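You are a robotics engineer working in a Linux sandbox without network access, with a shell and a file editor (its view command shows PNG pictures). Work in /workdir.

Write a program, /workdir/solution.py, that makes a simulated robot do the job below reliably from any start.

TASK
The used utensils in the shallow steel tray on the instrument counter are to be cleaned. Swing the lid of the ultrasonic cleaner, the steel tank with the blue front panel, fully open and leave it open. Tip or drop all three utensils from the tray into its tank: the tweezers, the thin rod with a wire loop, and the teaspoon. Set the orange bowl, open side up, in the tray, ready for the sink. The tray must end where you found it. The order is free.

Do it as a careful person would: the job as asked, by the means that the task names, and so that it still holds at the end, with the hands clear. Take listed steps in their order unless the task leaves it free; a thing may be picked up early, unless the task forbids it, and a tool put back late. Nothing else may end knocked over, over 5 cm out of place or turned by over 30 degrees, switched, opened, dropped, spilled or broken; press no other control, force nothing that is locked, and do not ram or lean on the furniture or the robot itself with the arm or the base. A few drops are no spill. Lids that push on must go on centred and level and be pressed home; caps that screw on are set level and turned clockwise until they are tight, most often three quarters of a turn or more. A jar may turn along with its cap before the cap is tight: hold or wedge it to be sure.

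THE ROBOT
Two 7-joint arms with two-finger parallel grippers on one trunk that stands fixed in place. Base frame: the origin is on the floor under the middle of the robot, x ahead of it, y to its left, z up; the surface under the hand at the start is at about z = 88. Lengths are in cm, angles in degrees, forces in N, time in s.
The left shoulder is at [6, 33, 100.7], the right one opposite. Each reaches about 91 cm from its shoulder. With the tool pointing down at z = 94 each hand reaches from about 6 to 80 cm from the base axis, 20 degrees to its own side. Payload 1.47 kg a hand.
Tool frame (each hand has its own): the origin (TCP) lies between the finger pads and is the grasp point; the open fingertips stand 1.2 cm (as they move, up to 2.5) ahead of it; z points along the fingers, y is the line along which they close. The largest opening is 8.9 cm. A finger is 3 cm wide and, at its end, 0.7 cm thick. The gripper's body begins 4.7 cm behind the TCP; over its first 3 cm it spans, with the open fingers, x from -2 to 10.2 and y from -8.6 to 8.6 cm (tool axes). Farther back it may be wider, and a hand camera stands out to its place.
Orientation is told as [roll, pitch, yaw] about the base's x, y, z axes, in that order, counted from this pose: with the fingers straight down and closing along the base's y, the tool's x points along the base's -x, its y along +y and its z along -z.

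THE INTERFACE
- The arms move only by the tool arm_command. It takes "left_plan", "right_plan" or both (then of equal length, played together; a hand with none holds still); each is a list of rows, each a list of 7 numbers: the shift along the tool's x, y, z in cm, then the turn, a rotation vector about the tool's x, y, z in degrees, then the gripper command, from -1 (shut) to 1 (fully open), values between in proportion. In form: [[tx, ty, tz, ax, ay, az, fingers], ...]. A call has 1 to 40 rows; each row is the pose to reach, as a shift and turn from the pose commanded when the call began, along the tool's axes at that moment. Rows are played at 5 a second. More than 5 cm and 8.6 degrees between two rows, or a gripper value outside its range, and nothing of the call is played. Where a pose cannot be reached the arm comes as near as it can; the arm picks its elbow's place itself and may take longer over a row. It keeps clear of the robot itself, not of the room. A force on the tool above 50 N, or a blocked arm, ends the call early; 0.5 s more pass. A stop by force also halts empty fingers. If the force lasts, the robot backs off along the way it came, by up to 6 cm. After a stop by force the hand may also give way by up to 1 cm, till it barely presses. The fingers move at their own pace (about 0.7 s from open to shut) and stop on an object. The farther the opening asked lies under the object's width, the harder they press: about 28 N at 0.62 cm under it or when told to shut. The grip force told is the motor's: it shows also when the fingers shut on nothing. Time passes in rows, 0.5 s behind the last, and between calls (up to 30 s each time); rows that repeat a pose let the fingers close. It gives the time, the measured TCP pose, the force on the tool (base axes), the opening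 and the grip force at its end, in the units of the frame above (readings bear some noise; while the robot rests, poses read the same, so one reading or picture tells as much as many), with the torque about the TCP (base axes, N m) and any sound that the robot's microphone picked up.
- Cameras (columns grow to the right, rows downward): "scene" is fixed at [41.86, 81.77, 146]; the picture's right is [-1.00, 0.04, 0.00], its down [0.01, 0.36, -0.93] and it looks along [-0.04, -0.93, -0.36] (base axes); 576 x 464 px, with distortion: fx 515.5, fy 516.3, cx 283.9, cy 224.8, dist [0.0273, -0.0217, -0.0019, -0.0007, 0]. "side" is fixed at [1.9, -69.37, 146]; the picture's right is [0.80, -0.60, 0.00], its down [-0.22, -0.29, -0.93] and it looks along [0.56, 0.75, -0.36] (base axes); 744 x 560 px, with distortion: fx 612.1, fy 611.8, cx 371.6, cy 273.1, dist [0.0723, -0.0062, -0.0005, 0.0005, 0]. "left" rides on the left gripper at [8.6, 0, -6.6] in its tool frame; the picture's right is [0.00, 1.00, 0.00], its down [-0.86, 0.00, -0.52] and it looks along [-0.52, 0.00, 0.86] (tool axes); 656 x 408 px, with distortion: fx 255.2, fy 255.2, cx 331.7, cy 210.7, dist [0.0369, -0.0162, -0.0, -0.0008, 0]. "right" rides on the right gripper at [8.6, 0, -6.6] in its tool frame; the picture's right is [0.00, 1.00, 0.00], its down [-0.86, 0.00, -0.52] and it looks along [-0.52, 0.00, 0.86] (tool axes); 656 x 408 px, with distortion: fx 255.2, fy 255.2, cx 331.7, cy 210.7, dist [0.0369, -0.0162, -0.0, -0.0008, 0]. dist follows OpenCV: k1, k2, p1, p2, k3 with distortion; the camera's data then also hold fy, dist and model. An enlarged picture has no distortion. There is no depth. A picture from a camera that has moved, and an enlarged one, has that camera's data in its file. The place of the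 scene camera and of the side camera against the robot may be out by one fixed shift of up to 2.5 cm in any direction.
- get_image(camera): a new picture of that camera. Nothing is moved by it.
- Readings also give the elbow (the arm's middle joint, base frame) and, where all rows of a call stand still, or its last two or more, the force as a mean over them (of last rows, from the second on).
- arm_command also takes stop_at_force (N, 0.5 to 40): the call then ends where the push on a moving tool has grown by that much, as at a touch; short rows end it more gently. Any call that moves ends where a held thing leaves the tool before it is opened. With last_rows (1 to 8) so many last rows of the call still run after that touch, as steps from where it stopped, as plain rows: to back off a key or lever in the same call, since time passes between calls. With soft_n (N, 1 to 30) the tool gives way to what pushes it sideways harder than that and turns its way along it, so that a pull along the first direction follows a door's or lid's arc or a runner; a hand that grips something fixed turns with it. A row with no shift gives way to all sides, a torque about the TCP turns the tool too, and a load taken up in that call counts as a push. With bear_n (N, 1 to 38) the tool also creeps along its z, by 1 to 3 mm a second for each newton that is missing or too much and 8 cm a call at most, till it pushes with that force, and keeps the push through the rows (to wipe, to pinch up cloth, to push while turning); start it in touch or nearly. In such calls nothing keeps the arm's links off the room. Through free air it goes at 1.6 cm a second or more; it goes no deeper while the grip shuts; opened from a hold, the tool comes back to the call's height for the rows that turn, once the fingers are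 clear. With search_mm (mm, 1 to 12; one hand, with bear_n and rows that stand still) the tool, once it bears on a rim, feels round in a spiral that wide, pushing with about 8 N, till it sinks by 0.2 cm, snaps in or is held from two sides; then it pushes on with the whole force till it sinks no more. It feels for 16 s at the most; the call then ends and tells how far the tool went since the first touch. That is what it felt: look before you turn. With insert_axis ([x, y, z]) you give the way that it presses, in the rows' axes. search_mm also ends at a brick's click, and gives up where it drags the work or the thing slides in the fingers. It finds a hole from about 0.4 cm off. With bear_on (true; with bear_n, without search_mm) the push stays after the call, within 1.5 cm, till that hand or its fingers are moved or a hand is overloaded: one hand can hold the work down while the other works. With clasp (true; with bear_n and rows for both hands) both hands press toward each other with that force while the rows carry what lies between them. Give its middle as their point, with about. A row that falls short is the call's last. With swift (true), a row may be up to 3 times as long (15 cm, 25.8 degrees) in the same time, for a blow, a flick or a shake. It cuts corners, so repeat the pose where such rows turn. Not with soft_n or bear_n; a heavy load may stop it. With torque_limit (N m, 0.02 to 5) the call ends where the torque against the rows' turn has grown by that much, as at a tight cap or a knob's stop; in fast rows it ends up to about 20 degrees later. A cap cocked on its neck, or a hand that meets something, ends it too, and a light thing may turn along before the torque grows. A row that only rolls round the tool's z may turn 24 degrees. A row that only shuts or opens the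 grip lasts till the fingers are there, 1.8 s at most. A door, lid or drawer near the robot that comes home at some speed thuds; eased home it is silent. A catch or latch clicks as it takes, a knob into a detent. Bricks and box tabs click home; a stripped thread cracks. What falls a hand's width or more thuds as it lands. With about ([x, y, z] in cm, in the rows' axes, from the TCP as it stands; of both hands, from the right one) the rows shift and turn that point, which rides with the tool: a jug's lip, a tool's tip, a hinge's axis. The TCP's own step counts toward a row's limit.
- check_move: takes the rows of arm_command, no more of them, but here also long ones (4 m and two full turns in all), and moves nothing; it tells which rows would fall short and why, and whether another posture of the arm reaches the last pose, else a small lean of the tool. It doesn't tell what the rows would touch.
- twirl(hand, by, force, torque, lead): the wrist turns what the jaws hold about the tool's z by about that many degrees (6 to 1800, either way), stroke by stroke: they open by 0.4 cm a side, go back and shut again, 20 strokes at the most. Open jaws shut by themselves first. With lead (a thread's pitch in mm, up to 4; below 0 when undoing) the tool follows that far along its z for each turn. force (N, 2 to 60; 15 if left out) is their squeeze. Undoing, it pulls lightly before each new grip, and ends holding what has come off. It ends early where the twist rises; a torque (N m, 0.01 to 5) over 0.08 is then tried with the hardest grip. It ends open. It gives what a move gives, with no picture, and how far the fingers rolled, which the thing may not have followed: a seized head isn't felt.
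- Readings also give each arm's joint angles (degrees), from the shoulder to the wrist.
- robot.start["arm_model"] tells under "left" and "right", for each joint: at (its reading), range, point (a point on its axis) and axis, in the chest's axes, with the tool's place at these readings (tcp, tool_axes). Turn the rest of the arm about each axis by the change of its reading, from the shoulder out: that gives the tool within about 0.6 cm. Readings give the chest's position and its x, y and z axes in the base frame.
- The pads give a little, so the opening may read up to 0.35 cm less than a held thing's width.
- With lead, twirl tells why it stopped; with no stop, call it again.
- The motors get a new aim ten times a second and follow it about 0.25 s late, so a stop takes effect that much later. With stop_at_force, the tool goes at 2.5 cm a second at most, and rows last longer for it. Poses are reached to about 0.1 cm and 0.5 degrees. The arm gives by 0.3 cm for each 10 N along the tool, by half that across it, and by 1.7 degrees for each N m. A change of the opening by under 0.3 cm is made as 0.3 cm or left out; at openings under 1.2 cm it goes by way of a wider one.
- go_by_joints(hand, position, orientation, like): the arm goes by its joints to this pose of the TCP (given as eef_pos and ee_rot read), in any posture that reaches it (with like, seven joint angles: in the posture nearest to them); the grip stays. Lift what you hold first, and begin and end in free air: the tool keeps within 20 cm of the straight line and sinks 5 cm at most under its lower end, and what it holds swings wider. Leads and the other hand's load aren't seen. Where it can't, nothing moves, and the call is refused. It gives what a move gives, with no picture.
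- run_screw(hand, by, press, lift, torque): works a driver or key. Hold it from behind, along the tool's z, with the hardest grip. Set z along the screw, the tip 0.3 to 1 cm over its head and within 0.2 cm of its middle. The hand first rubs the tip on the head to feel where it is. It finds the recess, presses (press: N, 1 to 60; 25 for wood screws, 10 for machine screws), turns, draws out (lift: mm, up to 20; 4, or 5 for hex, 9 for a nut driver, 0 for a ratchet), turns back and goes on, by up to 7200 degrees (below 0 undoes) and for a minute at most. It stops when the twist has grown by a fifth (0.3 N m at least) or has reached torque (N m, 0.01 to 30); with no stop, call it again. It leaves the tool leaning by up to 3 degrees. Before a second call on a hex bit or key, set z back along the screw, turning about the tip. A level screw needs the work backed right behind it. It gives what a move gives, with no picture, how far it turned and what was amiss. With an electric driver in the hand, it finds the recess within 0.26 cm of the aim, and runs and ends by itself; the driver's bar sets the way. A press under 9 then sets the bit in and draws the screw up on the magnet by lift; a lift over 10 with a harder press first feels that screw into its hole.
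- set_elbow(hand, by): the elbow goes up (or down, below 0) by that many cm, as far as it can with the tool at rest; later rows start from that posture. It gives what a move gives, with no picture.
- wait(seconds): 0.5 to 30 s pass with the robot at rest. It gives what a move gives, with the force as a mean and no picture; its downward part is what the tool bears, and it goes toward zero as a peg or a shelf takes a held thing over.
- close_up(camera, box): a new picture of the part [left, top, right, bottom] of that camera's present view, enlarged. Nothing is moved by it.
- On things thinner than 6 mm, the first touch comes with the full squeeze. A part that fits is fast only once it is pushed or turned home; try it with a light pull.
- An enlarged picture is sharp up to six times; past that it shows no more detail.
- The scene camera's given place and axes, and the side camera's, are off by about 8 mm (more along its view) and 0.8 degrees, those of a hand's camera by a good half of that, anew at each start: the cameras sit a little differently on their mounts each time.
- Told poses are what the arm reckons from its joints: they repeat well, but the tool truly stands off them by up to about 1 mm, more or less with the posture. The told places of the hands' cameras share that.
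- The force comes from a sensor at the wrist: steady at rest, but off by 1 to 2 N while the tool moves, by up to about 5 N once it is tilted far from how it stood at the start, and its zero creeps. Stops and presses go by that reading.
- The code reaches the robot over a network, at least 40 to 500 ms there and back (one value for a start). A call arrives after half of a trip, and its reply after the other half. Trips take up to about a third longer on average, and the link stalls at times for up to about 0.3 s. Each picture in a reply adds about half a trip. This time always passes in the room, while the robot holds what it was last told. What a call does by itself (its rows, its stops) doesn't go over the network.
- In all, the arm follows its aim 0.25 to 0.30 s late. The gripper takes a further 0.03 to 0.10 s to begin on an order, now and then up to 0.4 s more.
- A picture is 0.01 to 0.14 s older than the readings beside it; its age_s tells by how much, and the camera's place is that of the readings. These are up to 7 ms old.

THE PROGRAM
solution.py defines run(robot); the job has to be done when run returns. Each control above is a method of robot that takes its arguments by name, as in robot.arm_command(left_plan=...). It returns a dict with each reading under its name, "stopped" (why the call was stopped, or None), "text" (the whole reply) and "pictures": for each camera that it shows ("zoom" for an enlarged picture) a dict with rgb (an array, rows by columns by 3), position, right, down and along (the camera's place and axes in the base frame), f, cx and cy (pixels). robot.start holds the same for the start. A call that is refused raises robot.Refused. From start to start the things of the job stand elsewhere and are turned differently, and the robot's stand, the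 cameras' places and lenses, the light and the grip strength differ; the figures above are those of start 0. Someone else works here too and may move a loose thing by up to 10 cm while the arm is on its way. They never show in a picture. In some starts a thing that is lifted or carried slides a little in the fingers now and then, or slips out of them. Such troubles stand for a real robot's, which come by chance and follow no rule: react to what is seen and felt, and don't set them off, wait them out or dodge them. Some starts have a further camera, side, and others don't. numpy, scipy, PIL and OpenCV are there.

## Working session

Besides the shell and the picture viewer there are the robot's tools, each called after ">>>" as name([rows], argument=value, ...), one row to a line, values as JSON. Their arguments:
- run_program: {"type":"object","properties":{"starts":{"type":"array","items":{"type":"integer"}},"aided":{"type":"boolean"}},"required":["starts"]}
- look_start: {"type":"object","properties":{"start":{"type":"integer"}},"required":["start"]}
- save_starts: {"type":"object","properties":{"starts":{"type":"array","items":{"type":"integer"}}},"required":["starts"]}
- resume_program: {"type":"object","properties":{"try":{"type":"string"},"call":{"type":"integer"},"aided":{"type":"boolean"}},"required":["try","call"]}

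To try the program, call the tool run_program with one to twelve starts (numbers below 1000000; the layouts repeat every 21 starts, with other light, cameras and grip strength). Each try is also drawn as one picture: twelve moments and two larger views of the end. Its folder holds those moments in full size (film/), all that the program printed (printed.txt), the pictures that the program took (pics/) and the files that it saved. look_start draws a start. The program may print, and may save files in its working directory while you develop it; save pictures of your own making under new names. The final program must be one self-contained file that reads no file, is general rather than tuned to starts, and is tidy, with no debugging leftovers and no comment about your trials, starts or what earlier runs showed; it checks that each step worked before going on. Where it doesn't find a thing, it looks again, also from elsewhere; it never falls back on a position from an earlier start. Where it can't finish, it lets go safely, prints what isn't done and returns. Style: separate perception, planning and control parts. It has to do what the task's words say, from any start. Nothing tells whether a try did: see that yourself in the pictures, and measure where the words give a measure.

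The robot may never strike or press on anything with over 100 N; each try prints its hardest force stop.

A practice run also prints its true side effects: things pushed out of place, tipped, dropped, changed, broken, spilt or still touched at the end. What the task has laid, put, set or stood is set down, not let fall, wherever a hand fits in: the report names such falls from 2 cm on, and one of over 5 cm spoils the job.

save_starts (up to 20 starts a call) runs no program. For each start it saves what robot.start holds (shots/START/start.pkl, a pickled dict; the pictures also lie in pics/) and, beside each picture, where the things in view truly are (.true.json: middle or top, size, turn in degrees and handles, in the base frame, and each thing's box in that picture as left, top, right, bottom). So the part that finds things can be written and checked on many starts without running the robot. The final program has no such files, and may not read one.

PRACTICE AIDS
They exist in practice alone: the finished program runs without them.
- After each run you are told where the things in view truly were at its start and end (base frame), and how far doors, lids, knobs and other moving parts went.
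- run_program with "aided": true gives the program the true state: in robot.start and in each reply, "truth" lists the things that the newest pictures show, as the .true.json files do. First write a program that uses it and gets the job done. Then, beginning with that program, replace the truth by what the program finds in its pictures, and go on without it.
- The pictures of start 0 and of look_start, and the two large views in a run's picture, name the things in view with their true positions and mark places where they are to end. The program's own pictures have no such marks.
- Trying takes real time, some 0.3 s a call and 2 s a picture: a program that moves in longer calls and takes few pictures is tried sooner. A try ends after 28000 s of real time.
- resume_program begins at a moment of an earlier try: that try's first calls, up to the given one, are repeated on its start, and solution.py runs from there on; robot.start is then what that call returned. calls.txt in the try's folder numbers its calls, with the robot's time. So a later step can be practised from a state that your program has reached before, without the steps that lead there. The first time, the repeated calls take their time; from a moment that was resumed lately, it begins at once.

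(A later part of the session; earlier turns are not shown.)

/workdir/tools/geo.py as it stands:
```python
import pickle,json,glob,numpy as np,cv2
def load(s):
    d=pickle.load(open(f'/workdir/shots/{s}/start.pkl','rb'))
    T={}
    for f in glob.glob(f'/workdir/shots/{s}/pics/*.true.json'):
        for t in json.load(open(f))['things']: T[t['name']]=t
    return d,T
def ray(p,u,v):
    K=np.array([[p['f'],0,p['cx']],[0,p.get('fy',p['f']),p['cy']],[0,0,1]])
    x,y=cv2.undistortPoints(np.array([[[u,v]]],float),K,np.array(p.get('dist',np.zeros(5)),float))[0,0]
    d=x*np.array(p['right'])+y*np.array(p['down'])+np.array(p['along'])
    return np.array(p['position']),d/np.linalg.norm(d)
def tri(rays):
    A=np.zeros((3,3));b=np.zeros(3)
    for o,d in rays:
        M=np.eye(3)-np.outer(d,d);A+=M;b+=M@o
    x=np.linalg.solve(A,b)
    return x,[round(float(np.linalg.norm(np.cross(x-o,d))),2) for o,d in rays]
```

>>> run_program(starts=[0,5,18], aided=true)

```text
start 0: the program ran to its end; ended at 231 s after 115 calls; force stops 0; side effects: none; picture: runs/008_start0/film.png
truly, at the start (base frame, cm): ultrasonic cleaner lid middle [57.9, -5.0, 106.5], turned to -0.0 degrees (shut 0.0, open 100.0); used tweezers middle [36.5, -5.0, 88.8], turned 93.0 degrees; ultrasonic cleaner middle [58.0, -5.0, 97.0], turned -90.0 degrees; used extractor middle [31.5, -5.0, 88.7], turned 93.0 degrees; teaspoon middle [29.5, -5.0, 89.1], turned 90.0 degrees; orange mask bowl middle [38.6, 15.1, 90.6], turned -147.0 degrees; used instrument tray middle [34.0, -5.0, 89.2], turned 90.0 degrees; ultrasonic cleaner minutes dial middle [48.7, 3.0, 93.0], turned to 0.0 degrees (shut 0.0, open 120.0); ultrasonic cleaner start button middle [49.6, -14.0, 93.0],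 slid to -0.0 (shut 0.0, open 0.2)
truly, at the end (base frame, cm): ultrasonic cleaner lid middle [68.0, -5.0, 115.1], turned to 100.0 degrees (shut 0.0, open 100.0); used tweezers middle [58.9, -4.3, 97.8], turned 66.0 degrees; ultrasonic cleaner middle [58.0, -5.0, 97.0], turned -90.0 degrees; used extractor middle [31.4, -5.0, 88.7], turned 93.0 degrees; teaspoon middle [29.5, -5.0, 89.1], turned 90.0 degrees; orange mask bowl middle [38.6, 15.1, 90.6], turned -147.0 degrees; used instrument tray middle [34.0, -5.0, 89.2], turned 90.0 degrees; ultrasonic cleaner start button middle [49.6, -14.0, 93.0], slid to -0.0 (shut 0.0, open 0.2); ultrasonic cleaner minutes dial middle [48.7, 3.0, 93.0], turned to 0.0 degrees (shut 0.0, open 120.0); ultrasonic cleaner plug middle [83.8, -5.0, 104.0], turned -90.0 degrees; ultrasonic cleaner cord middle [77.4, -4.8, 91.3]; measuring jug middle [64.6, 20.6, 95.5], turned -170.0 degrees; sponge middle [75.0, -22.0, 89.6]; tweezers pouch middle [41.0, 39.0, 88.5], turned -90.0 degrees; extractor pouch middle [41.0, 50.0, 88.5], turned -86.0 degrees; pouch sealer seconds dial middle [49.5, 57.3, 93.8], turned to 0.0 degrees (shut 0.0, open 120.0)
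truly, parts that move: ultrasonic cleaner lid turns from 0 (shut) to 100 (open) degrees: -0 at the start, -0 to 100 on the way, 100 at the end; ultrasonic cleaner minutes dial turns from 0 (shut) to 120 (open) degrees: 0 at the start, 0 to 0 on the way, 0 at the end; ultrasonic cleaner start button slides from 0 (shut) to 2 (open) mm: -0 at the start, -0 to -0 on the way, -0 at the end; pouch sealer seconds dial turns from 0 (shut) to 120 (open) degrees: 0 at the start, 0 to 0 on the way, 0 at the end; tap spout turns from 0 (shut) to 60 (open) degrees: 0 at the start, 0 to 0 on the way, 0 at the end; instrument counter tray door turns from 0 (shut) to 100 (open) degrees: 0 at the start, 0 to 0 on the way, 0 at the end

start 5: the program ran to its end; ended at 276 s after 115 calls; force stops 0; side effects: none; picture: runs/008_start5/film.png
truly, at the start (base frame, cm): ultrasonic cleaner lid middle [58.8, -2.5, 106.5], turned to -0.0 degrees (shut 0.0, open 100.0); used tweezers middle [36.5, -5.0, 88.8], turned 93.0 degrees; ultrasonic cleaner middle [58.8, -2.6, 97.0], turned -176.0 degrees; used extractor middle [31.5, -5.0, 88.7], turned 93.0 degrees; teaspoon middle [29.5, -5.0, 89.1], turned 90.0 degrees; orange mask bowl middle [37.2, 20.3, 90.6], turned -113.0 degrees; used instrument tray middle [34.0, -5.0, 89.2], turned 90.0 degrees; ultrasonic cleaner start button middle [49.3, 5.2, 93.0], slid to -0.0 (shut 0.0, open 0.2)
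truly, at the end (base frame, cm): ultrasonic cleaner lid middle [59.5, -12.5, 115.1], turned to 100.0 degrees (shut 0.0, open 100.0); used tweezers middle [58.8, -2.7, 97.8], turned -175.0 degrees; ultrasonic cleaner middle [58.8, -2.6, 97.0], turned -176.0 degrees; used extractor middle [31.3, -5.0, 88.7], turned 93.0 degrees; teaspoon middle [29.5, -5.0, 89.1], turned 90.0 degrees; orange mask bowl middle [37.2, 20.3, 90.6], turned -113.0 degrees; used instrument tray middle [34.0, -5.0, 89.2], turned 90.0 degrees; ultrasonic cleaner start button middle [49.3, 5.2, 93.0], slid to -0.0 (shut 0.0, open 0.2); ultrasonic cleaner minutes dial middle [66.2, 7.3, 93.0], turned to 0.0 degrees (shut 0.0, open 120.0); ultrasonic cleaner cord middle [71.4, -9.6, 94.1]; ultrasonic cleaner plug middle [83.8, -5.0, 104.0], turned -90.0 degrees; measuring jug middle [64.6, 20.6, 95.5], turned -170.0 degrees; sponge middle [75.0, -22.0, 89.6]; disinfectant spray middle [73.0, 37.0, 99.2], turned -180.0 degrees
truly, parts that move: ultrasonic cleaner lid turns from 0 (shut) to 100 (open) degrees: -0 at the start, -0 to 100 on the way, 100 at the end; ultrasonic cleaner start button slides from 0 (shut) to 2 (open) mm: -0 at the start, -0 to -0 on the way, -0 at the end; pouch sealer seconds dial turns from 0 (shut) to 120 (open) degrees: 0 at the start, 0 to 0 on the way, 0 at the end; ultrasonic cleaner minutes dial turns from 0 (shut) to 120 (open) degrees: 0 at the start, 0 to 0 on the way, 0 at the end; disinfectant spray trigger turns from 0 (shut) to 20 (open) degrees: -0 at the start, -0 to -0 on the way, -0 at the end; instrument counter tray door turns from 0 (shut) to 100 (open) degrees: 0 at the start, 0 to 0 on the way, 0 at the end

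start 18: the program crashed; ended at 3 s after 2 calls; force stops 0; side effects: none; picture: runs/008_start18/film.png
truly, at the start (base frame, cm): ultrasonic cleaner lid middle [58.9, -1.5, 106.5], turned to -0.0 degrees (shut 0.0, open 100.0); used tweezers middle [36.5, -5.0, 88.8], turned 93.0 degrees; ultrasonic cleaner middle [59.0, -1.3, 97.0], turned -12.0 degrees; used extractor middle [31.5, -5.0, 88.7], turned 93.0 degrees; teaspoon middle [29.5, -5.0, 89.1], turned 90.0 degrees; orange mask bowl middle [37.2, 24.0, 90.6], turned 61.0 degrees; used instrument tray middle [34.0, -5.0, 89.2], turned 90.0 degrees; ultrasonic cleaner minutes dial middle [49.2, -8.8, 93.0], turned to 0.0 degrees (shut 0.0, open 120.0)
truly, at the end (base frame, cm): ultrasonic cleaner lid middle [58.9, -1.5, 106.5], turned to -0.0 degrees (shut 0.0, open 100.0); used tweezers middle [36.5, -5.0, 88.8], turned 93.0 degrees; ultrasonic cleaner middle [59.0, -1.3, 97.0], turned -12.0 degrees; used extractor middle [31.5, -5.0, 88.7], turned 93.0 degrees; teaspoon middle [29.5, -5.0, 89.1], turned 90.0 degrees; orange mask bowl middle [37.2, 24.0, 90.6], turned 61.0 degrees; used instrument tray middle [34.0, -5.0, 89.2], turned 90.0 degrees; ultrasonic cleaner minutes dial middle [49.2, -8.8, 93.0], turned to 0.0 degrees (shut 0.0, open 120.0)
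truly, parts that move: ultrasonic cleaner lid turns from 0 (shut) to 100 (open) degrees: -0 at the start, -0 to -0 on the way, -0 at the end; ultrasonic cleaner minutes dial turns from 0 (shut) to 120 (open) degrees: 0 at the start, 0 to 0 on the way, 0 at the end
Traceback (most recent call last):
  File "solution.py", line 692, in run
    _run(_Spy(robot))
    ~~~~^^^^^^^^^^^^^
  File "solution.py", line 609, in run
    arms.move_together({h:[Pose(arms.pose(h).p*[0,0,1]+rest_pose(h).p*[1,1,0],arms.pose(h).R),rest_pose(h)] for h in HANDS})
    ~~~~~~~~~~~~~~~~~~^^^^^^^^^^^^^^^^^^^^^^^^^^^^^^^^^^^^^^^^^^^^^^^^^^^^^^^^^^^^^^^^^^^^^^^^^^^^^^^^^^^^^^^^^^^^^^^^^^^^^^
  File "solution.py", line 552, in move_together
    stopped = self._play({hand: densify(hand, self.pose(hand), route, step, step_angle)
  File "solution.py", line 541, in _play
    self.readings = self.robot.arm_command(**plans, **options)
                    ~~~~~~~~~~~~~~~~~~~~~~^^^^^^^^^^^^^^^^^^^^
  File "solution.py", line 680, in g
    l=f(**kw);s.n+=1
Refused: row 1 steps farther than a row can; nothing moved
```

```bash
cd /workdir; cut -c1-200 runs/008_start0/log.txt | head -90; echo; cut -c1-200 runs/008_start18/log.txt
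```

```text
      truth ultrasonic cleaner lid [57.9, -5.0, 106.5] None None -0.0
      truth used tweezers [36.5, -5.0, 88.8] 93.0 0 None
      truth ultrasonic cleaner [58.0, -5.0, 97.0] -90.0 0 None
      truth used extractor [31.5, -5.0, 88.7] 93.0 0 None
      truth teaspoon [29.5, -5.0, 89.1] 90.0 0 None
      truth orange mask bowl [38.6, 15.1, 90.6] -147.0 0 None
      truth used instrument tray [34.0, -5.0, 89.2] 90.0 0 None
  #1 8.7 l 40 [29.91, 37.1, 131.13] [-0.1, -0.4, -39.8] F [0.2, -0.2, -0.1] g 8.88 q [-35, -25, 13, 78, 7, 126, 121] 
  #1 8.7 r 40 [29.73, -37.35, 131.05] [0.1, 0.1, 40.1] F [0.0, 0.2, 0.0] g 8.88 q [-36, -25, 13, 78, 7, 126, 120] 
  #2 17.0 l 39 [30.05, 39.96, 125.97] [0.3, -0.4, 89.8] F [0.3, 0.1, -0.1] g 8.88 q [26, -34, -20, 93, -13, 119, -87] 
  #2 17.0 r 39 [30.03, -40.1, 125.98] [-0.1, -0.1, -89.8] F [0.6, -0.1, 0.1] g 8.88 q [26, -34, -20, 93, -13, 118, -87] 
plan left 0 65 right 0 -9
  #3 21.4 l 14 [47.33, -0.4, 112.71] [0.1, 65.1, 141.3] F [0.2, -0.1, -0.2] g 5.48 q [43, -19, 3, 143, 33, -11, -29] 
      truth measuring jug [64.6, 20.6, 95.5] -170.0 0 None
  #4 25.0 l 15 [52.25, -4.38, 109.71] [0.1, 65.1, 141.3] F [0.2, 0.0, -0.4] g 5.48 q [66, -4, -24, 135, 14, -17, -14] 
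  #5 26.4 l 2 [52.34, -4.29, 109.61] [0.1, 65.1, 141.5] F [0.2, 2.9, 0.2] g 2.73 q [66, -4, -24, 136, 14, -17, -13] 
knob gap 2.73
  #6 29.0 l 10 [57.42, -4.25, 117.92] [27.2, 28.6, 162.2] F [-0.5, 5.1, -3.7] g 2.73 q [48, 8, -21, 87, 30, 56, -7] 
      truth ultrasonic cleaner lid [59.7, -5.0, 112.0] None None 39.0
  #7 32.2 r 13 [43.08, -18.02, 115.65] [0.0, 75.3, -160.7] F [0.0, -0.3, -0.2] g 0.0 q [20, -52, 10, 168, 21, -12, -12] 
      truth ultrasonic cleaner lid [59.8, -5.0, 112.0] None None 39.4
  #8 37.6 r 24 [52.95, -14.74, 113.84] [-0.2, 74.7, -160.8] F [0.2, -0.1, -0.1] g 0.0 q [25, -22, 1, 153, 14, -26, -11] 
      truth ultrasonic cleaner lid [59.8, -5.0, 112.1] None None 39.5
entry False
  #9 get_image {'camera': 'scene'}
  #10 39.3 l 2 [57.49, -4.27, 117.99] [27.0, 28.5, 161.8] F [0.3, 0.2, -0.3] g 5.48 q [48, 9, -21, 86, 30, 57, -7] 
      truth ultrasonic cleaner lid [59.7, -5.0, 111.9] None None 38.0
  #11 40.3 l 2 [56.06, -1.61, 121.92] [27.5, 28.7, 162.0] F [0.1, -0.2, -0.6] g 5.48 q [47, 4, -21, 85, 28, 62, -6] 
      truth ultrasonic cleaner lid [59.7, -5.0, 111.9] None None 38.2
  #12 46.6 l 25 [30.07, 40.0, 126.01] [-0.3, 0.2, 90.0] F [0.2, 0.3, -0.3] g 5.48 q [55, -42, -29, 92, -23, 124, -71] 
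  #13 54.0 r 34 [64.54, -14.8, 120.29] [0.5, 75.1, -160.1] F [0.4, -0.1, -0.1] g 0.0 q [46, -7, -28, 127, -5, -16, 1] 
      truth ultrasonic cleaner lid [67.9, -5.0, 115.1] None None 99.9
push False
  #14 get_image {'camera': 'scene'}
lid 99.9
  #15 58.1 r 24 [65.95, -14.77, 120.21] [0.5, 75.1, -160.1] F [-0.9, 0.1, 0.3] g 0.0 q [56, -4, -42, 124, -16, -16, 11] stopped in row 17 (right hand): the force on the tool changed by as much as was 
      truth ultrasonic cleaner lid [68.0, -5.0, 115.1] None None 100.0
push end True [-0.07  0.01  0.12]
  #16 59.4 r 3 [58.67, -17.35, 122.23] [0.6, 75.1, -160.0] F [0.5, 0.2, 0.1] g 0.0 q [30, -20, -13, 137, -2, -12, -3] 
  #17 get_image {'camera': 'scene'}
lid 100.0
  #18 62.9 r 13 [31.91, -8.81, 107.1] [-0.2, -0.1, -90.1] F [0.2, -0.2, 0.1] g 3.0 q [41, -24, 2, 123, 1, 81, -48] 
  #19 get_image {'camera': 'right'}
  #20 get_image {'camera': 'scene'}
pinches [('tweezers', 0.4), ('rod', 0.07), ('teaspoon', -0.18)]
pinch tweezers 2.0 [0. 0. 0.] (-87.0, array([ 7.39330460e-23, -1.20741827e-06,  0.00000000e+00]))
  #21 66.5 r 4 [36.58, -4.98, 94.88] [0.0, 0.0, -87.0] F [0.1, -0.2, 0.3] g 1.99 q [40, -9, 2, 130, 0, 59, -51] 
  #22 68.6 r 8 [36.51, -5.02, 91.19] [0.1, 0.0, -87.0] F [0.0, -0.2, 0.3] g 1.99 q [40, -7, 2, 134, 0, 53, -51] 
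  #23 70.6 r 9 [36.53, -4.99, 90.89] [0.1, 0.0, -87.0] F [-0.1, -0.3, 0.8] g 1.99 q [40, -6, 2, 134, 0, 52, -51] stopped in row 7 (right hand): the force on the tool changed by as much as was asked; t
touch True [0.03 0.01 0.04]
  #24 71.4 r 1 [36.53, -4.99, 91.0] [0.1, 0.1, -87.0] F [0.1, -0.1, 0.2] g 1.99 q [40, -6, 2, 134, 0, 52, -51] 
  #25 72.6 r 2 [36.53, -4.99, 91.01] [0.1, 0.1, -87.0] F [0.2, -0.2, 0.2] g 1.01 q [40, -6, 2, 134, 0, 52, -51] 
gap 1.01
  #26 74.0 r 4 [36.49, -5.03, 95.0] [0.1, 0.1, -87.0] F [-0.1, -0.2, -0.2] g 1.01 q [40, -10, 2, 130, 0, 59, -51] 
      truth used tweezers [36.5, -5.0, 92.8] 93.0 0 None
  #27 78.3 r 18 [57.71, -4.88, 114.15] [10.3, 5.8, -89.7] F [-0.1, -0.1, 0.0] g 1.01 q [31, 14, -3, 74, 1, 80, -62] 
      truth used tweezers [58.1, -4.7, 112.0] 91.0 12 None
  #28 82.1 r 16 [57.64, -4.83, 106.25] [10.7, 5.8, -89.6] F [0.1, -0.1, 0.1] g 1.01 q [31, 12, -2, 90, 0, 66, -62] 
      truth used tweezers [58.1, -4.6, 104.1] 91.0 12 None
down False 1.01
  #29 get_image {'camera': 'right'}
  #30 83.4 r 2 [57.63, -4.82, 106.24] [10.7, 5.7, -89.3] F [-0.2, -0.1, 0.2] g 3.0 q [31, 12, -2, 90, 0, 66, -62] 
      truth used tweezers [58.9, -4.3, 97.8] 66.0 0 None
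  #31 84.6 r 3 [57.65, -4.84, 114.11] [10.7, 5.7, -89.3] F [0.1, -0.1, 0.1] g 3.0 q [30, 14, -2, 74, 0, 80, -62] 
  #32 86.9 r 8 [31.88, -8.93, 107.08] [0.2, 0.0, -90.2] F [0.2, 0.1, 0.2] g 3.0 q [39, -24, 3, 124, 1, 81, -48] 
  #33 get_image {'camera': 'right'}
  #34 get_image {'camera': 'scene'}
pinches [('rod', 0.07), ('teaspoon', -0.18)]
pinch rod 1.25 [ 0.   -0.    0.37] (-87.0, array([-0.8373753 , 15.97807256,  0.        ]))
  #35 89.9 r 4 [33.33, -4.84, 94.97] [-16.3, -0.2, -87.1] F [0.2, -0.1, 0.2] g 1.28 q [40, -3, 1, 122, 10, 74, -56] 
  #36 92.1 r 8 [32.2, -4.97, 91.49] [-15.7, 0.2, -87.0] F [-0.1, -0.2, 0.0] g 1.28 q [40, -3, 2, 128, 11, 68, -57] 
  #37 94.1 r 9 [32.27, -4.92, 91.09] [-16.2, -0.2, -87.0] F [-0.2, -0.2, 0.8] g 1.28 q [40, -2, 2, 128, 11, 68, -57] stopped in row 7 (right hand): the force on the tool changed by as much as was aske
touch True [ 0.09  0.04 -0.04]
  #38 94.9 r 1 [32.28, -4.94, 91.23] [-16.2, -0.2, -87.1] F [0.0, -0.2, -0.1] g 1.28 q [40, -3, 2, 128, 11, 68, -57] 
  #39 96.1 r 2 [32.32, -4.92, 91.33] [-16.2, -0.1, -87.1] F [0.3, -0.2, 2.7] g 0.0 q [40, -3, 2, 128, 11, 68, -57] 
gap 0.0
  #40 97.5 r 4 [33.34, -4.97, 95.05] [-16.2, -0.2, -87.1] F [0.1, -0.3, -0.2] g 0.0 q [39, -4, 1, 122, 10, 74, -57] 
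  #41 102.0 r 19 [57.53, -5.22, 114.81] [10.5, 5.9, -89.3] F [0.2, -0.2, 0.0] g 0.0 q [30, 14, -3, 73, 1, 81, -62] 
  #42 106.0 r 17 [57.55, -5.16, 106.75] [10.6, 6.0, -89.3] F [0.1, -0.1, 0.3] g 0.0 q [30, 11, -2, 90, 1, 66, -62] 
down False 0.0
  #43 get_image {'camera': 'right'}
  #44 107.7 r 2 [57.55, -5.21, 106.73] [10.6, 5.5, -89.3] F [0.0, 0.0, 0.1] g 3.0 q [30, 11, -2, 90, 0, 67, -62] 
  #45 109.0 r 3 [57.49, -5.24, 114.76] [10.8, 5.6, -89.8] F [-0.1, -0.1, 0.3] g 3.0 q [30, 14, -2, 74, 0, 81, -62] 
  #46 111.4 r 8 [31.99, -9.11, 107.01] [0.2, 0.4, -89.7] F [0.4, -0.1, 0.2] g 3.0 q [39, -25, 2, 124, 1, 80, -49] 
  #47 get_image {'camera': 'right'}
  #48 get_image {'camera': 'scene'}
pinches [('rod', 0.07), ('teaspoon', -0.18)]
pinch rod 1.25 [ 0.   -0.    0.37] (-87.0, array([-0.8373753 , 15.97807256,  0.        ]))
  #49 114.9 r 4 [33.33, -4.86, 94.92] [-16.3, -0.3, -87.3] F [0.0, 0.0, 0.3] g 1.28 q [40, -3, 0, 122, 10, 74, -56] 
  #50 117.1 r 8 [32.27, -4.98, 91.48] [-15.8, 0.1, -86.8] F [0.0, -0.1, 0.1] g 1.28 q [40, -3, 1, 128, 11, 68, -57] 

      truth ultrasonic cleaner lid [58.9, -1.5, 106.5] None None -0.0
      truth used tweezers [36.5, -5.0, 88.8] 93.0 0 None
      truth ultrasonic cleaner [59.0, -1.3, 97.0] -12.0 0 None
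      truth used extractor [31.5, -5.0, 88.7] 93.0 0 None
      truth teaspoon [29.5, -5.0, 89.1] 90.0 0 None
      truth orange mask bowl [37.2, 24.0, 90.6] 61.0 0 None
      truth used instrument tray [34.0, -5.0, 89.2] 90.0 0 None
  #1 3.1 l 40 [29.81, 19.49, 131.22] [-0.1, 0.2, 96.3] F [0.2, 0.1, 0.2] g 8.87 q [18, -18, 7, 74, 3, 124, -58]  ('right hand out of reach, approached as far as the arm can', "row 12 (row 12: the arm 
  #1 3.1 r 40 [32.1, -34.75, 122.99] [0.0, -0.2, -87.1] F [0.1, -0.2, 0.1] g 8.87 q [-139, -72, 19, 90, 45, 154, 176]  ('right hand out of reach, approached as far as the arm can', "row 12 (row 12: th
```

View /workdir/runs/008_start0/film.png

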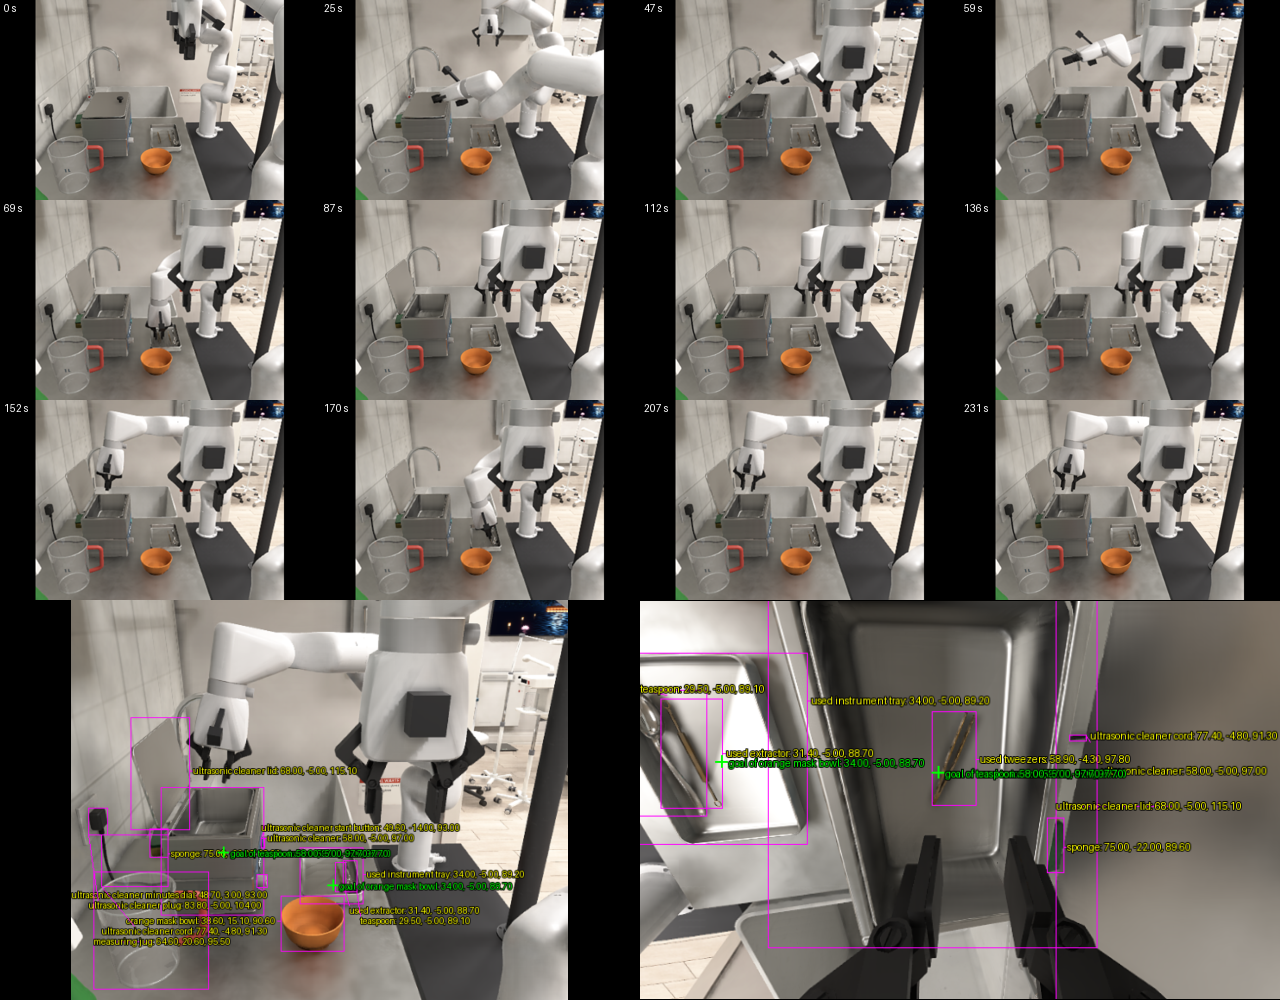

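```bash
cd /workdir; python3 - <<'E'
import sys;sys.path.insert(0,'tools')
from geo import *
for s in range(40):
    d,T=load(s)
    if abs(d['right_joint angles'][6]+138)>12 or abs(d['left_joint angles'][6]+138)>14 or s<2: print(s,d['left_eef_pos'],d['left_joint angles'],d['right_eef_pos'],d['right_joint angles'],d['right_elbow'])
E
cut -c1-170 runs/008_start5/log.txt | sed -n 8,48p; cat runs/008_start18/log.txt | tail -1
```

```text
0 [29.16, 13.44, 131.11] [43.5, -13.3, -2.3, 69.9, -0.7, 123.3, -138.9] [27.36, -16.63, 131.07] [50.8, -19.4, -7.9, 74.9, -3.2, 124.4, -138.5] [3.5, -37.2, 130.1]
1 [31.13, 7.81, 131.15] [36.4, -2.3, 8.1, 58.1, 0.3, 124.2, -135.2] [29.15, -13.36, 131.18] [37.7, -13.1, 1.9, 69.4, 0.4, 123.6, -140.2] [4.71, -33.79, 130.41]
10 [29.96, 11.35, 131.18] [40.6, -9.3, 1.2, 65.8, 0.2, 123.6, -138.2] [32.72, -33.01, 131.18] [52.5, -24.4, -28.0, 74.1, -14.0, 126.9, -161.8] [3.19, -40.68, 129.31]
12 [28.47, 14.51, 131.08] [55.6, -15.9, -10.6, 71.8, -3.4, 123.7, -136.8] [32.69, -33.09, 131.08] [-69.3, -29.0, 33.2, 73.9, 20.1, 129.1, 153.5] [5.0, -22.3, 128.49]
14 [29.38, 12.78, 131.21] [44.4, -11.9, -2.6, 68.2, -0.6, 123.7, -138.6] [32.68, -32.98, 131.19] [56.1, -25.2, -29.3, 74.0, -15.2, 127.3, -160.3] [3.48, -41.3, 129.21]
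18 [29.72, 12.02, 131.2] [35.3, -10.6, 4.6, 67.0, 1.0, 123.5, -139.5] [32.69, -33.07, 122.97] [-66.1, -42.3, 30.0, 98.8, 22.2, 117.3, 147.7] [1.78, -17.01, 125.41]
31 [27.83, 15.75, 131.21] [48.6, -17.6, -6.4, 73.2, -2.3, 124.2, -138.9] [32.68, -33.05, 131.16] [61.6, -26.5, -31.3, 73.8, -17.1, 128.2, -157.6] [4.1, -42.31, 128.9]
33 [29.52, 12.44, 131.07] [38.9, -11.6, 1.7, 68.2, 0.3, 123.3, -139.2] [32.69, -33.0, 131.05] [68.1, -28.6, -33.1, 73.9, -19.6, 129.0, -154.4] [4.9, -43.5, 128.49]
  #1 8.7 l 40 [29.99, 36.74, 131.23] [0.0, -0.3, -40.1] F [-0.2, 0.0, 0.1] g 8.88 q [-34, -24, 13, 78, 7, 126, 121] 
  #1 8.7 r 40 [29.99, -36.82, 131.2] [0.0, 0.0, 40.0] F [0.0, 0.1, 0.0] g 8.88 q [-34, -24, 13, 78, 6, 126, 122] 
  #2 17.4 l 39 [30.06, 40.01, 126.0] [0.1, -0.3, 89.9] F [0.0, 0.2, 0.3] g 8.88 q [27, -34, -20, 93, -13, 118, -87] 
  #2 17.4 r 39 [29.99, -40.0, 125.94] [-0.1, -0.1, -90.1] F [0.0, 0.0, 0.1] g 8.88 q [29, -34, -22, 93, -14, 119, -86] 
plan right 0 45 left -15 -9
  #3 21.7 r 14 [53.83, -0.71, 115.05] [0.0, 45.2, -146.0] F [-0.5, -0.2, 0.2] g 5.48 q [22, -10, 11, 119, 5, 27, -3] 
      truth measuring jug [64.6, 20.6, 95.5] -170.0 0 None
  #4 25.5 r 15 [57.92, 2.02, 109.85] [0.1, 45.2, -145.7] F [-0.1, -0.2, -0.2] g 5.48 q [22, 1, 13, 115, 0, 19, 0] 
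  #5 27.0 r 2 [57.92, 1.99, 109.85] [0.1, 45.2, -145.8] F [0.5, -0.6, -0.2] g 2.76 q [22, 1, 12, 116, 0, 19, 0] 
knob gap 2.76
  #6 29.8 r 10 [58.3, -3.13, 117.54] [-60.4, 49.7, 167.6] F [-1.9, -1.0, -4.1] g 2.76 q [23, -8, 2, 117, 87, 27, -60] 
      truth ultrasonic cleaner lid [58.9, -4.4, 112.1] None None 39.8
  #7 32.8 l 11 [42.82, 10.44, 115.56] [1.2, 75.2, 125.3] F [-0.1, 0.4, -0.5] g 0.0 q [64, -52, -27, 154, 60, 3, -83] 
      truth ultrasonic cleaner lid [58.9, -4.4, 112.1] None None 39.9
  #8 38.5 l 25 [48.3, 1.54, 113.91] [-0.7, 74.8, 123.4] F [-0.4, 0.2, -0.2] g 0.0 q [109, -47, -54, 141, 57, -21, -89] 
entry False
  #9 get_image {'camera': 'scene'}
  #10 40.5 r 2 [58.32, -3.15, 117.57] [-60.2, 49.9, 167.5] F [-0.6, -0.1, -0.5] g 5.48 q [23, -8, 2, 117, 87, 27, -60] 
      truth ultrasonic cleaner lid [58.9, -4.3, 111.9] None None 38.5
  #11 41.8 r 2 [55.51, -6.99, 119.17] [-60.2, 49.9, 167.5] F [-0.7, -0.4, -0.3] g 5.48 q [21, -16, 0, 124, 83, 31, -57] 
      truth ultrasonic cleaner lid [58.9, -4.3, 111.9] None None 38.6
  #12 45.9 r 13 [30.05, -39.9, 125.94] [0.1, -0.1, -90.1] F [0.1, 0.0, 0.0] g 5.48 q [13, -32, -15, 94, -9, 117, -93] 
  #13 53.3 l 33 [49.05, -9.95, 120.29] [0.8, 75.0, 124.7] F [0.5, 0.4, -0.3] g 0.0 q [125, -23, -63, 120, 59, -14, -76] 
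      truth ultrasonic cleaner lid [59.5, -12.5, 115.1] None None 99.9
push False
  #14 get_image {'camera': 'scene'}
lid 99.9
  #15 57.9 l 24 [49.24, -11.29, 120.22] [-0.7, 75.2, 123.3] F [-0.7, 1.0, 0.1] g 0.0 q [131, -22, -68, 118, 57, -15, -75] stopped in row 17 (left hand): the force on the 
      truth ultrasonic cleaner lid [59.5, -12.5, 115.1] None None 100.0
push end True [-0.06  0.03  0.08]
  #16 59.2 l 3 [44.95, -4.88, 122.27] [-1.1, 75.2, 122.9] F [0.2, 0.5, -0.2] g 0.0 q [86, -26, -29, 130, 64, -7, -74] 
  #17 get_image {'camera': 'scene'}
lid 100.0
  #18 62.8 l 11 [31.89, -0.96, 107.01] [0.1, 0.1, 89.7] F [0.1, 0.7, 0.5] g 3.0 q [34, -11, 16, 111, 3, 79, -40] 
  #19 get_image {'camera': 'left'}
  #20 get_image {'camera': 'scene'}
pinches [('tweezers', 0.4), ('rod', 0.07), ('teaspoon', -0.18)]
pinch tweezers 2.0 [0. 0. 0.] (92.99999999999999, array([ 5.22785582e-23, -8.53773646e-07,  0.00000000e+00]))
  #21 66.6 l 4 [36.63, -5.0, 94.79] [0.2, 0.0, 93.2] F [-0.1, 0.2, 0.3] g 2.0 q [34, 5, 18, 115, -2, 61, -34] 
  #22 69.0 l 8 [36.47, -4.92, 91.26] [0.1, 0.0, 93.2] F [0.1, 0.4, 0.3] g 2.0 q [34, 7, 18, 118, -2, 55, -34] 
  #23 71.0 l 10 [36.5, -4.95, 90.95] [0.1, 0.0, 93.2] F [-0.5, 0.4, 0.8] g 2.0 q [34, 7, 18, 118, -2, 55, -34] stopped in row 6 (left hand): the force on the tool changed
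  #1 3.1 r 40 [32.1, -34.75, 122.99] [0.0, -0.2, -87.1] F [0.1, -0.2, 0.1] g 8.87 q [-139, -72, 19, 90, 45, 154, 176]  ('right hand out of reach, approached as far as the arm can', "row 12 (row 12: the arm would meet the robot's body; short by 0.2 cm and 9.0 degrees)")
```

```bash
cd /workdir && ls -R src tools && cat mk_exp.sh && cat src/00_head.py src/10_geometry.py src/20_models.py
```

```text
src:
00_head.py
10_geometry.py
20_models.py
40_planning.py
50_control.py
dev_tail.py
exp_job.py

tools:
__pycache__
explib.py
geo.py
mont.py
planlid.py
summ.py

tools/__pycache__:
explib.cpython-313.pyc
cd /workdir; cat src/00_head.py src/10_geometry.py src/20_models.py src/40_planning.py src/50_control.py src/exp_job.py src/dev_tail.py > solution.py
"""Open the ultrasonic cleaner, drop the three utensils into it, set the bowl in the tray."""

from functools import lru_cache
from itertools import product

import cv2
import numpy as np
from scipy import ndimage, optimize
from scipy.spatial.transform import Rotation

# ======================================================================================
# Geometry
# ======================================================================================

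UP = np.array([0.0, 0.0, 1.0])
TOOL_DOWN = np.diag([-1.0, 1.0, -1.0])


def turn(axis, degrees):
    return Rotation.from_rotvec(np.radians(degrees) * np.asarray(axis, float)).as_matrix()


def direction(degrees):
    return np.array([np.cos(np.radians(degrees)), np.sin(np.radians(degrees)), 0.0])


def bearing(vector):
    return float(np.degrees(np.arctan2(vector[1], vector[0])))


def wrap(degrees, period=360.0):
    return (degrees + period / 2) % period - period / 2


def norm(vector):
    return float(np.linalg.norm(vector))


class Pose:
    """A rigid frame: origin p and axes R (as columns)."""

    def __init__(self, p, R=np.eye(3)):
        self.p = np.array(p, float)
        self.R = np.array(R, float)

    @classmethod
    def upright(cls, x, y, z, yaw):
        return cls([x, y, z], turn(UP, yaw))

    @property
    def yaw(self):
        return bearing(self.R[:, 0])

    def out(self, points):
        """Points of this frame in its parent frame."""
        return np.asarray(points, float) @ self.R.T + self.p

    def into(self, points):
        """Points of the parent frame in this frame."""
        return (np.asarray(points, float) - self.p) @ self.R

    def __mul__(self, other):
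        return Pose(self.out(other.p), self.R @ other.R)

    def inverse(self):
        return Pose(-self.p @ self.R, self.R.T)

    def shifted(self, vector):
        return Pose(self.p + vector, self.R)

    def raised(self, height):
        return self.shifted(UP * height)

    def at_height(self, z):
        return self.raised(z - self.p[2])

    def backed(self, distance):
        return self.shifted(-distance * self.R[:, 2])

    def angle_to(self, other):
        return float(np.degrees(Rotation.from_matrix(self.R.T @ other.R).magnitude()))


class Solid:
    """A union of boxes (x0, x1, y0, y1, z0, z1) that share one frame."""

    def __init__(self, boxes, pose=Pose([0, 0, 0])):
        self.boxes = np.array(boxes, float).reshape(-1, 3, 2)
        self.pose = pose

    def distance(self, points):
        """Least signed distance of the points from the solid."""
        local = self.pose.into(points)[:, None, :]
        outside = np.maximum(self.boxes[:, :, 0] - local, local - self.boxes[:, :, 1])
        return float(np.min(np.linalg.norm(np.maximum(outside, 0), axis=2)
                            + np.minimum(outside.max(axis=2), 0)))

    def edge_points(self, spacing):
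        """Points along the edges of all boxes."""
        points = []
        for box in self.boxes:
            for axis in range(3):
                spans = list(box)
                spans[axis] = np.linspace(*box[axis], int(np.ptp(box[axis]) / spacing) + 2)
                points.append(np.stack(np.meshgrid(*spans), axis=-1).reshape(-1, 3))
        return self.pose.out(np.unique(np.vstack(points), axis=0))


def tool_axes(yaw, tilt=0.0, heading=0.0):
    """Tool axes: fingers down, turned by yaw, then tilted to point toward the heading."""
    return turn(direction(heading - 90), tilt) @ turn(UP, yaw) @ TOOL_DOWN


def split_axes(R):
    """Inverse of tool_axes: the yaw, and the tilt as a rotation vector in degrees."""
    tilt = np.degrees(np.arccos(np.clip(-R[2, 2], -1, 1)))
    axis = direction(bearing(R[:, 2]) - 90)
    return bearing((turn(axis, -tilt) @ R @ TOOL_DOWN)[:, 0]), axis * tilt

# ======================================================================================
# Shapes of the robot and of the things (cm)
# ======================================================================================

COUNTER_Z = 88.0
HEADROOM_Z = 151.0           # wall cabinets hang over the rear of the counter ...
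CABINET_X = 47.0             # ... from about here on
HANDS = ("left", "right")
SHOULDER = {"left": np.array([6.0, 33.0, 100.7]), "right": np.array([6.0, -33.0, 100.7])}
ARM_SPAN = 64.8              # shoulder to wrist centre, stretched
WRIST_BACK, WRIST_ASIDE = 24.7, 7.6
MAX_GAP = 8.88
PAD_HALF_WIDTH = 1.55


def other(hand):
    return "left" if hand == "right" else "right"


def fingertip(gap):
    """How far the fingertips stand ahead of the TCP."""
    return float(np.interp(gap, [0, 1.5, 3, 5, 7, MAX_GAP], [2.42, 2.46, 2.43, 2.22, 1.8, 1.2]))


def finger_boxes(gap):
    tip, inner = fingertip(gap), gap / 2
    one = [(-PAD_HALF_WIDTH, PAD_HALF_WIDTH, inner, inner + 0.72, tip - 4.0, tip),
           (-0.8, 0.8, inner, inner + 1.4, tip - 4.0, tip - 0.87)]
    return one + [(x0, x1, -y1, -y0, z0, z1) for x0, x1, y0, y1, z0, z1 in one]


def palm_boxes(gap):
    """The hand behind the fingers: linkage, housing, connector, camera and wrist."""
    knuckle = float(np.interp(gap, [0, 1.5, 3, 5, MAX_GAP], [5.2, 6.0, 6.6, 7.4, 8.7]))
    joint = gap / 2 + 1.9
    return [(-1.5, 1.5, -joint, joint, -4.7, fingertip(gap) - 4.0),
            (-0.8, 0.8, -joint - 1.8, joint + 1.8, -4.7, -2.9),
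            (-0.8, 0.8, -knuckle, knuckle, -8.0, -3.9),
            (-2.9, 2.9, -5.1, 5.1, -9.0, -4.7),
            (-3.9, 3.9, -5.1, 5.1, -16.0, -9.0),
            (-6.1, -3.5, -1.8, 1.8, -12.2, -7.8),
            (7.0, 11.0, -1.5, 1.5, -10.0, -6.0),
            (3.0, 8.0, -0.6, 0.6, -12.8, -8.0),
            (-4.0, 4.0, -5.6, 5.6, -20.0, -16.0),
            (-4.5, 4.5, -4.5, 4.5, -30.0, -20.0)]


@lru_cache(maxsize=None)
def finger_points(gap):
    return Solid(finger_boxes(gap)).edge_points(0.5)


@lru_cache(maxsize=None)
def palm_points(gap):
    return Solid(palm_boxes(gap)).edge_points(2.5)


def hand_points(gap):
    return np.vstack([Solid(finger_boxes(gap)).edge_points(2.0), palm_points(gap)])


def hand_solid(pose, gap):
    return Solid(finger_boxes(gap) + palm_boxes(gap), pose)


class Cleaner:
    """Frame on the counter under its middle; x points from the front panel to the hinge."""

    HALF_DEPTH, HALF_WIDTH, HEIGHT = 8.3, 13.3, 18.0
    HINGE = (8.5, 0.0, 18.6)
    OPEN_ANGLE = 100.0
    LID = (-16.5, -0.5, -13.0, 13.0, -0.4, 0.2)      # in the lid's frame, which sits on the hinge
    KNOB = np.array([-13.5, 0.0, 2.1])
    KNOB_RADIUS = 1.4
    WALL = 1.3
    TANK_FLOOR = 9.5

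    def __init__(self, pose, lid_angle=0.0):
        self.pose = pose
        self.lid_angle = lid_angle

    def lid_frame(self, angle):
        return self.pose * Pose(self.HINGE, turn([0, 1, 0], angle))

    def lid(self, angle=None):
        (x, _, z), r = self.KNOB, self.KNOB_RADIUS
        return Solid([self.LID, (x - r, x + r, -r, r, 0.2, z + 0.4)],
                     self.lid_frame(self.lid_angle if angle is None else angle))

    def body(self):
        d, w, h, t = self.HALF_DEPTH, self.HALF_WIDTH, self.HEIGHT, self.WALL
        dial, button = (-d - 2.2, -d, 6.6, 9.4, 3.6, 6.4), (-d - 0.6, -d, -10.1, -7.9, 3.9, 6.1)
        return Solid([(-d, d, -w, w, 0, self.TANK_FLOOR), dial, button,
                      (-d, t - d, -w, w, 0, h), (d - t, d, -w, w, 0, h),
                      (-d, d, -w, t - w, 0, h), (-d, d, w - t, w, 0, h)], self.pose)


class Tray:
    """Frame on the counter under its middle; x runs along its length."""

    HALF_LENGTH, HALF_WIDTH, HEIGHT, FLOOR, WALL = 10.0, 6.5, 2.5, 0.4, 0.3

    def __init__(self, pose):
        self.pose = pose

    def walls(self):
        l, w, h, t = self.HALF_LENGTH, self.HALF_WIDTH, self.HEIGHT, self.WALL
        return Solid([(-l, l, -w, t - w, 0, h), (-l, l, w - t, w, 0, h),
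                      (-l, t - l, -w, w, 0, h), (l - t, l, -w, w, 0, h)], self.pose)

    def holds(self, point, margin=0.0):
        x, y, _ = np.abs(self.pose.into(point))
        return x < self.HALF_LENGTH - margin and y < self.HALF_WIDTH - margin


class Bowl:
    """Frame under the middle of its foot."""

    RADIUS, HEIGHT = 5.72, 5.3

    def __init__(self, pose):
        self.pose = pose

    def solid(self):
        r, h = self.RADIUS, self.HEIGHT
        return Solid([(-r * a, r * a, -r * b, r * b, 0, h)
                      for a, b in ((1, 0.4), (0.9, 0.7), (0.7, 0.9), (0.4, 1))], self.pose)


class Utensil:
    """Frame under its middle; x runs along it. Parts are (from, to, width, height)."""

    PARTS = {"tweezers": [(-4.8, -2.0, 0.6, 0.8), (-2.0, 4.8, 1.0, 0.8)],
             "rod": [(-6.0, -3.0, 0.5, 0.45), (-3.0, 3.0, 0.6, 0.6), (3.0, 6.0, 0.5, 0.45)],
             "teaspoon": [(-7.0, -3.0, 0.9, 1.0), (-3.0, 2.0, 0.6, 1.4), (2.0, 7.0, 2.9, 1.0)]}
    HOLDS = {"tweezers": (0.0, -1.0, 1.0, -2.0, 2.0, -3.0, 3.0),
             "rod": (0.0, -0.7, 0.7, -1.5, 1.5, -2.5, 2.5),
             "teaspoon": (0.0, -1.0, -2.0, -3.0, -4.5)}

    def __init__(self, kind, pose):
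        self.kind = kind
        self.pose = pose

    def boxes(self):
        return [(a, b, -w / 2, w / 2, 0, h) for a, b, w, h in self.PARTS[self.kind]]

    def solid(self):
        return Solid(self.boxes(), self.pose)

    def width_at(self, along):
        return max(w for a, b, w, _ in self.PARTS[self.kind]
                   if a < along + PAD_HALF_WIDTH and b > along - PAD_HALF_WIDTH)
```

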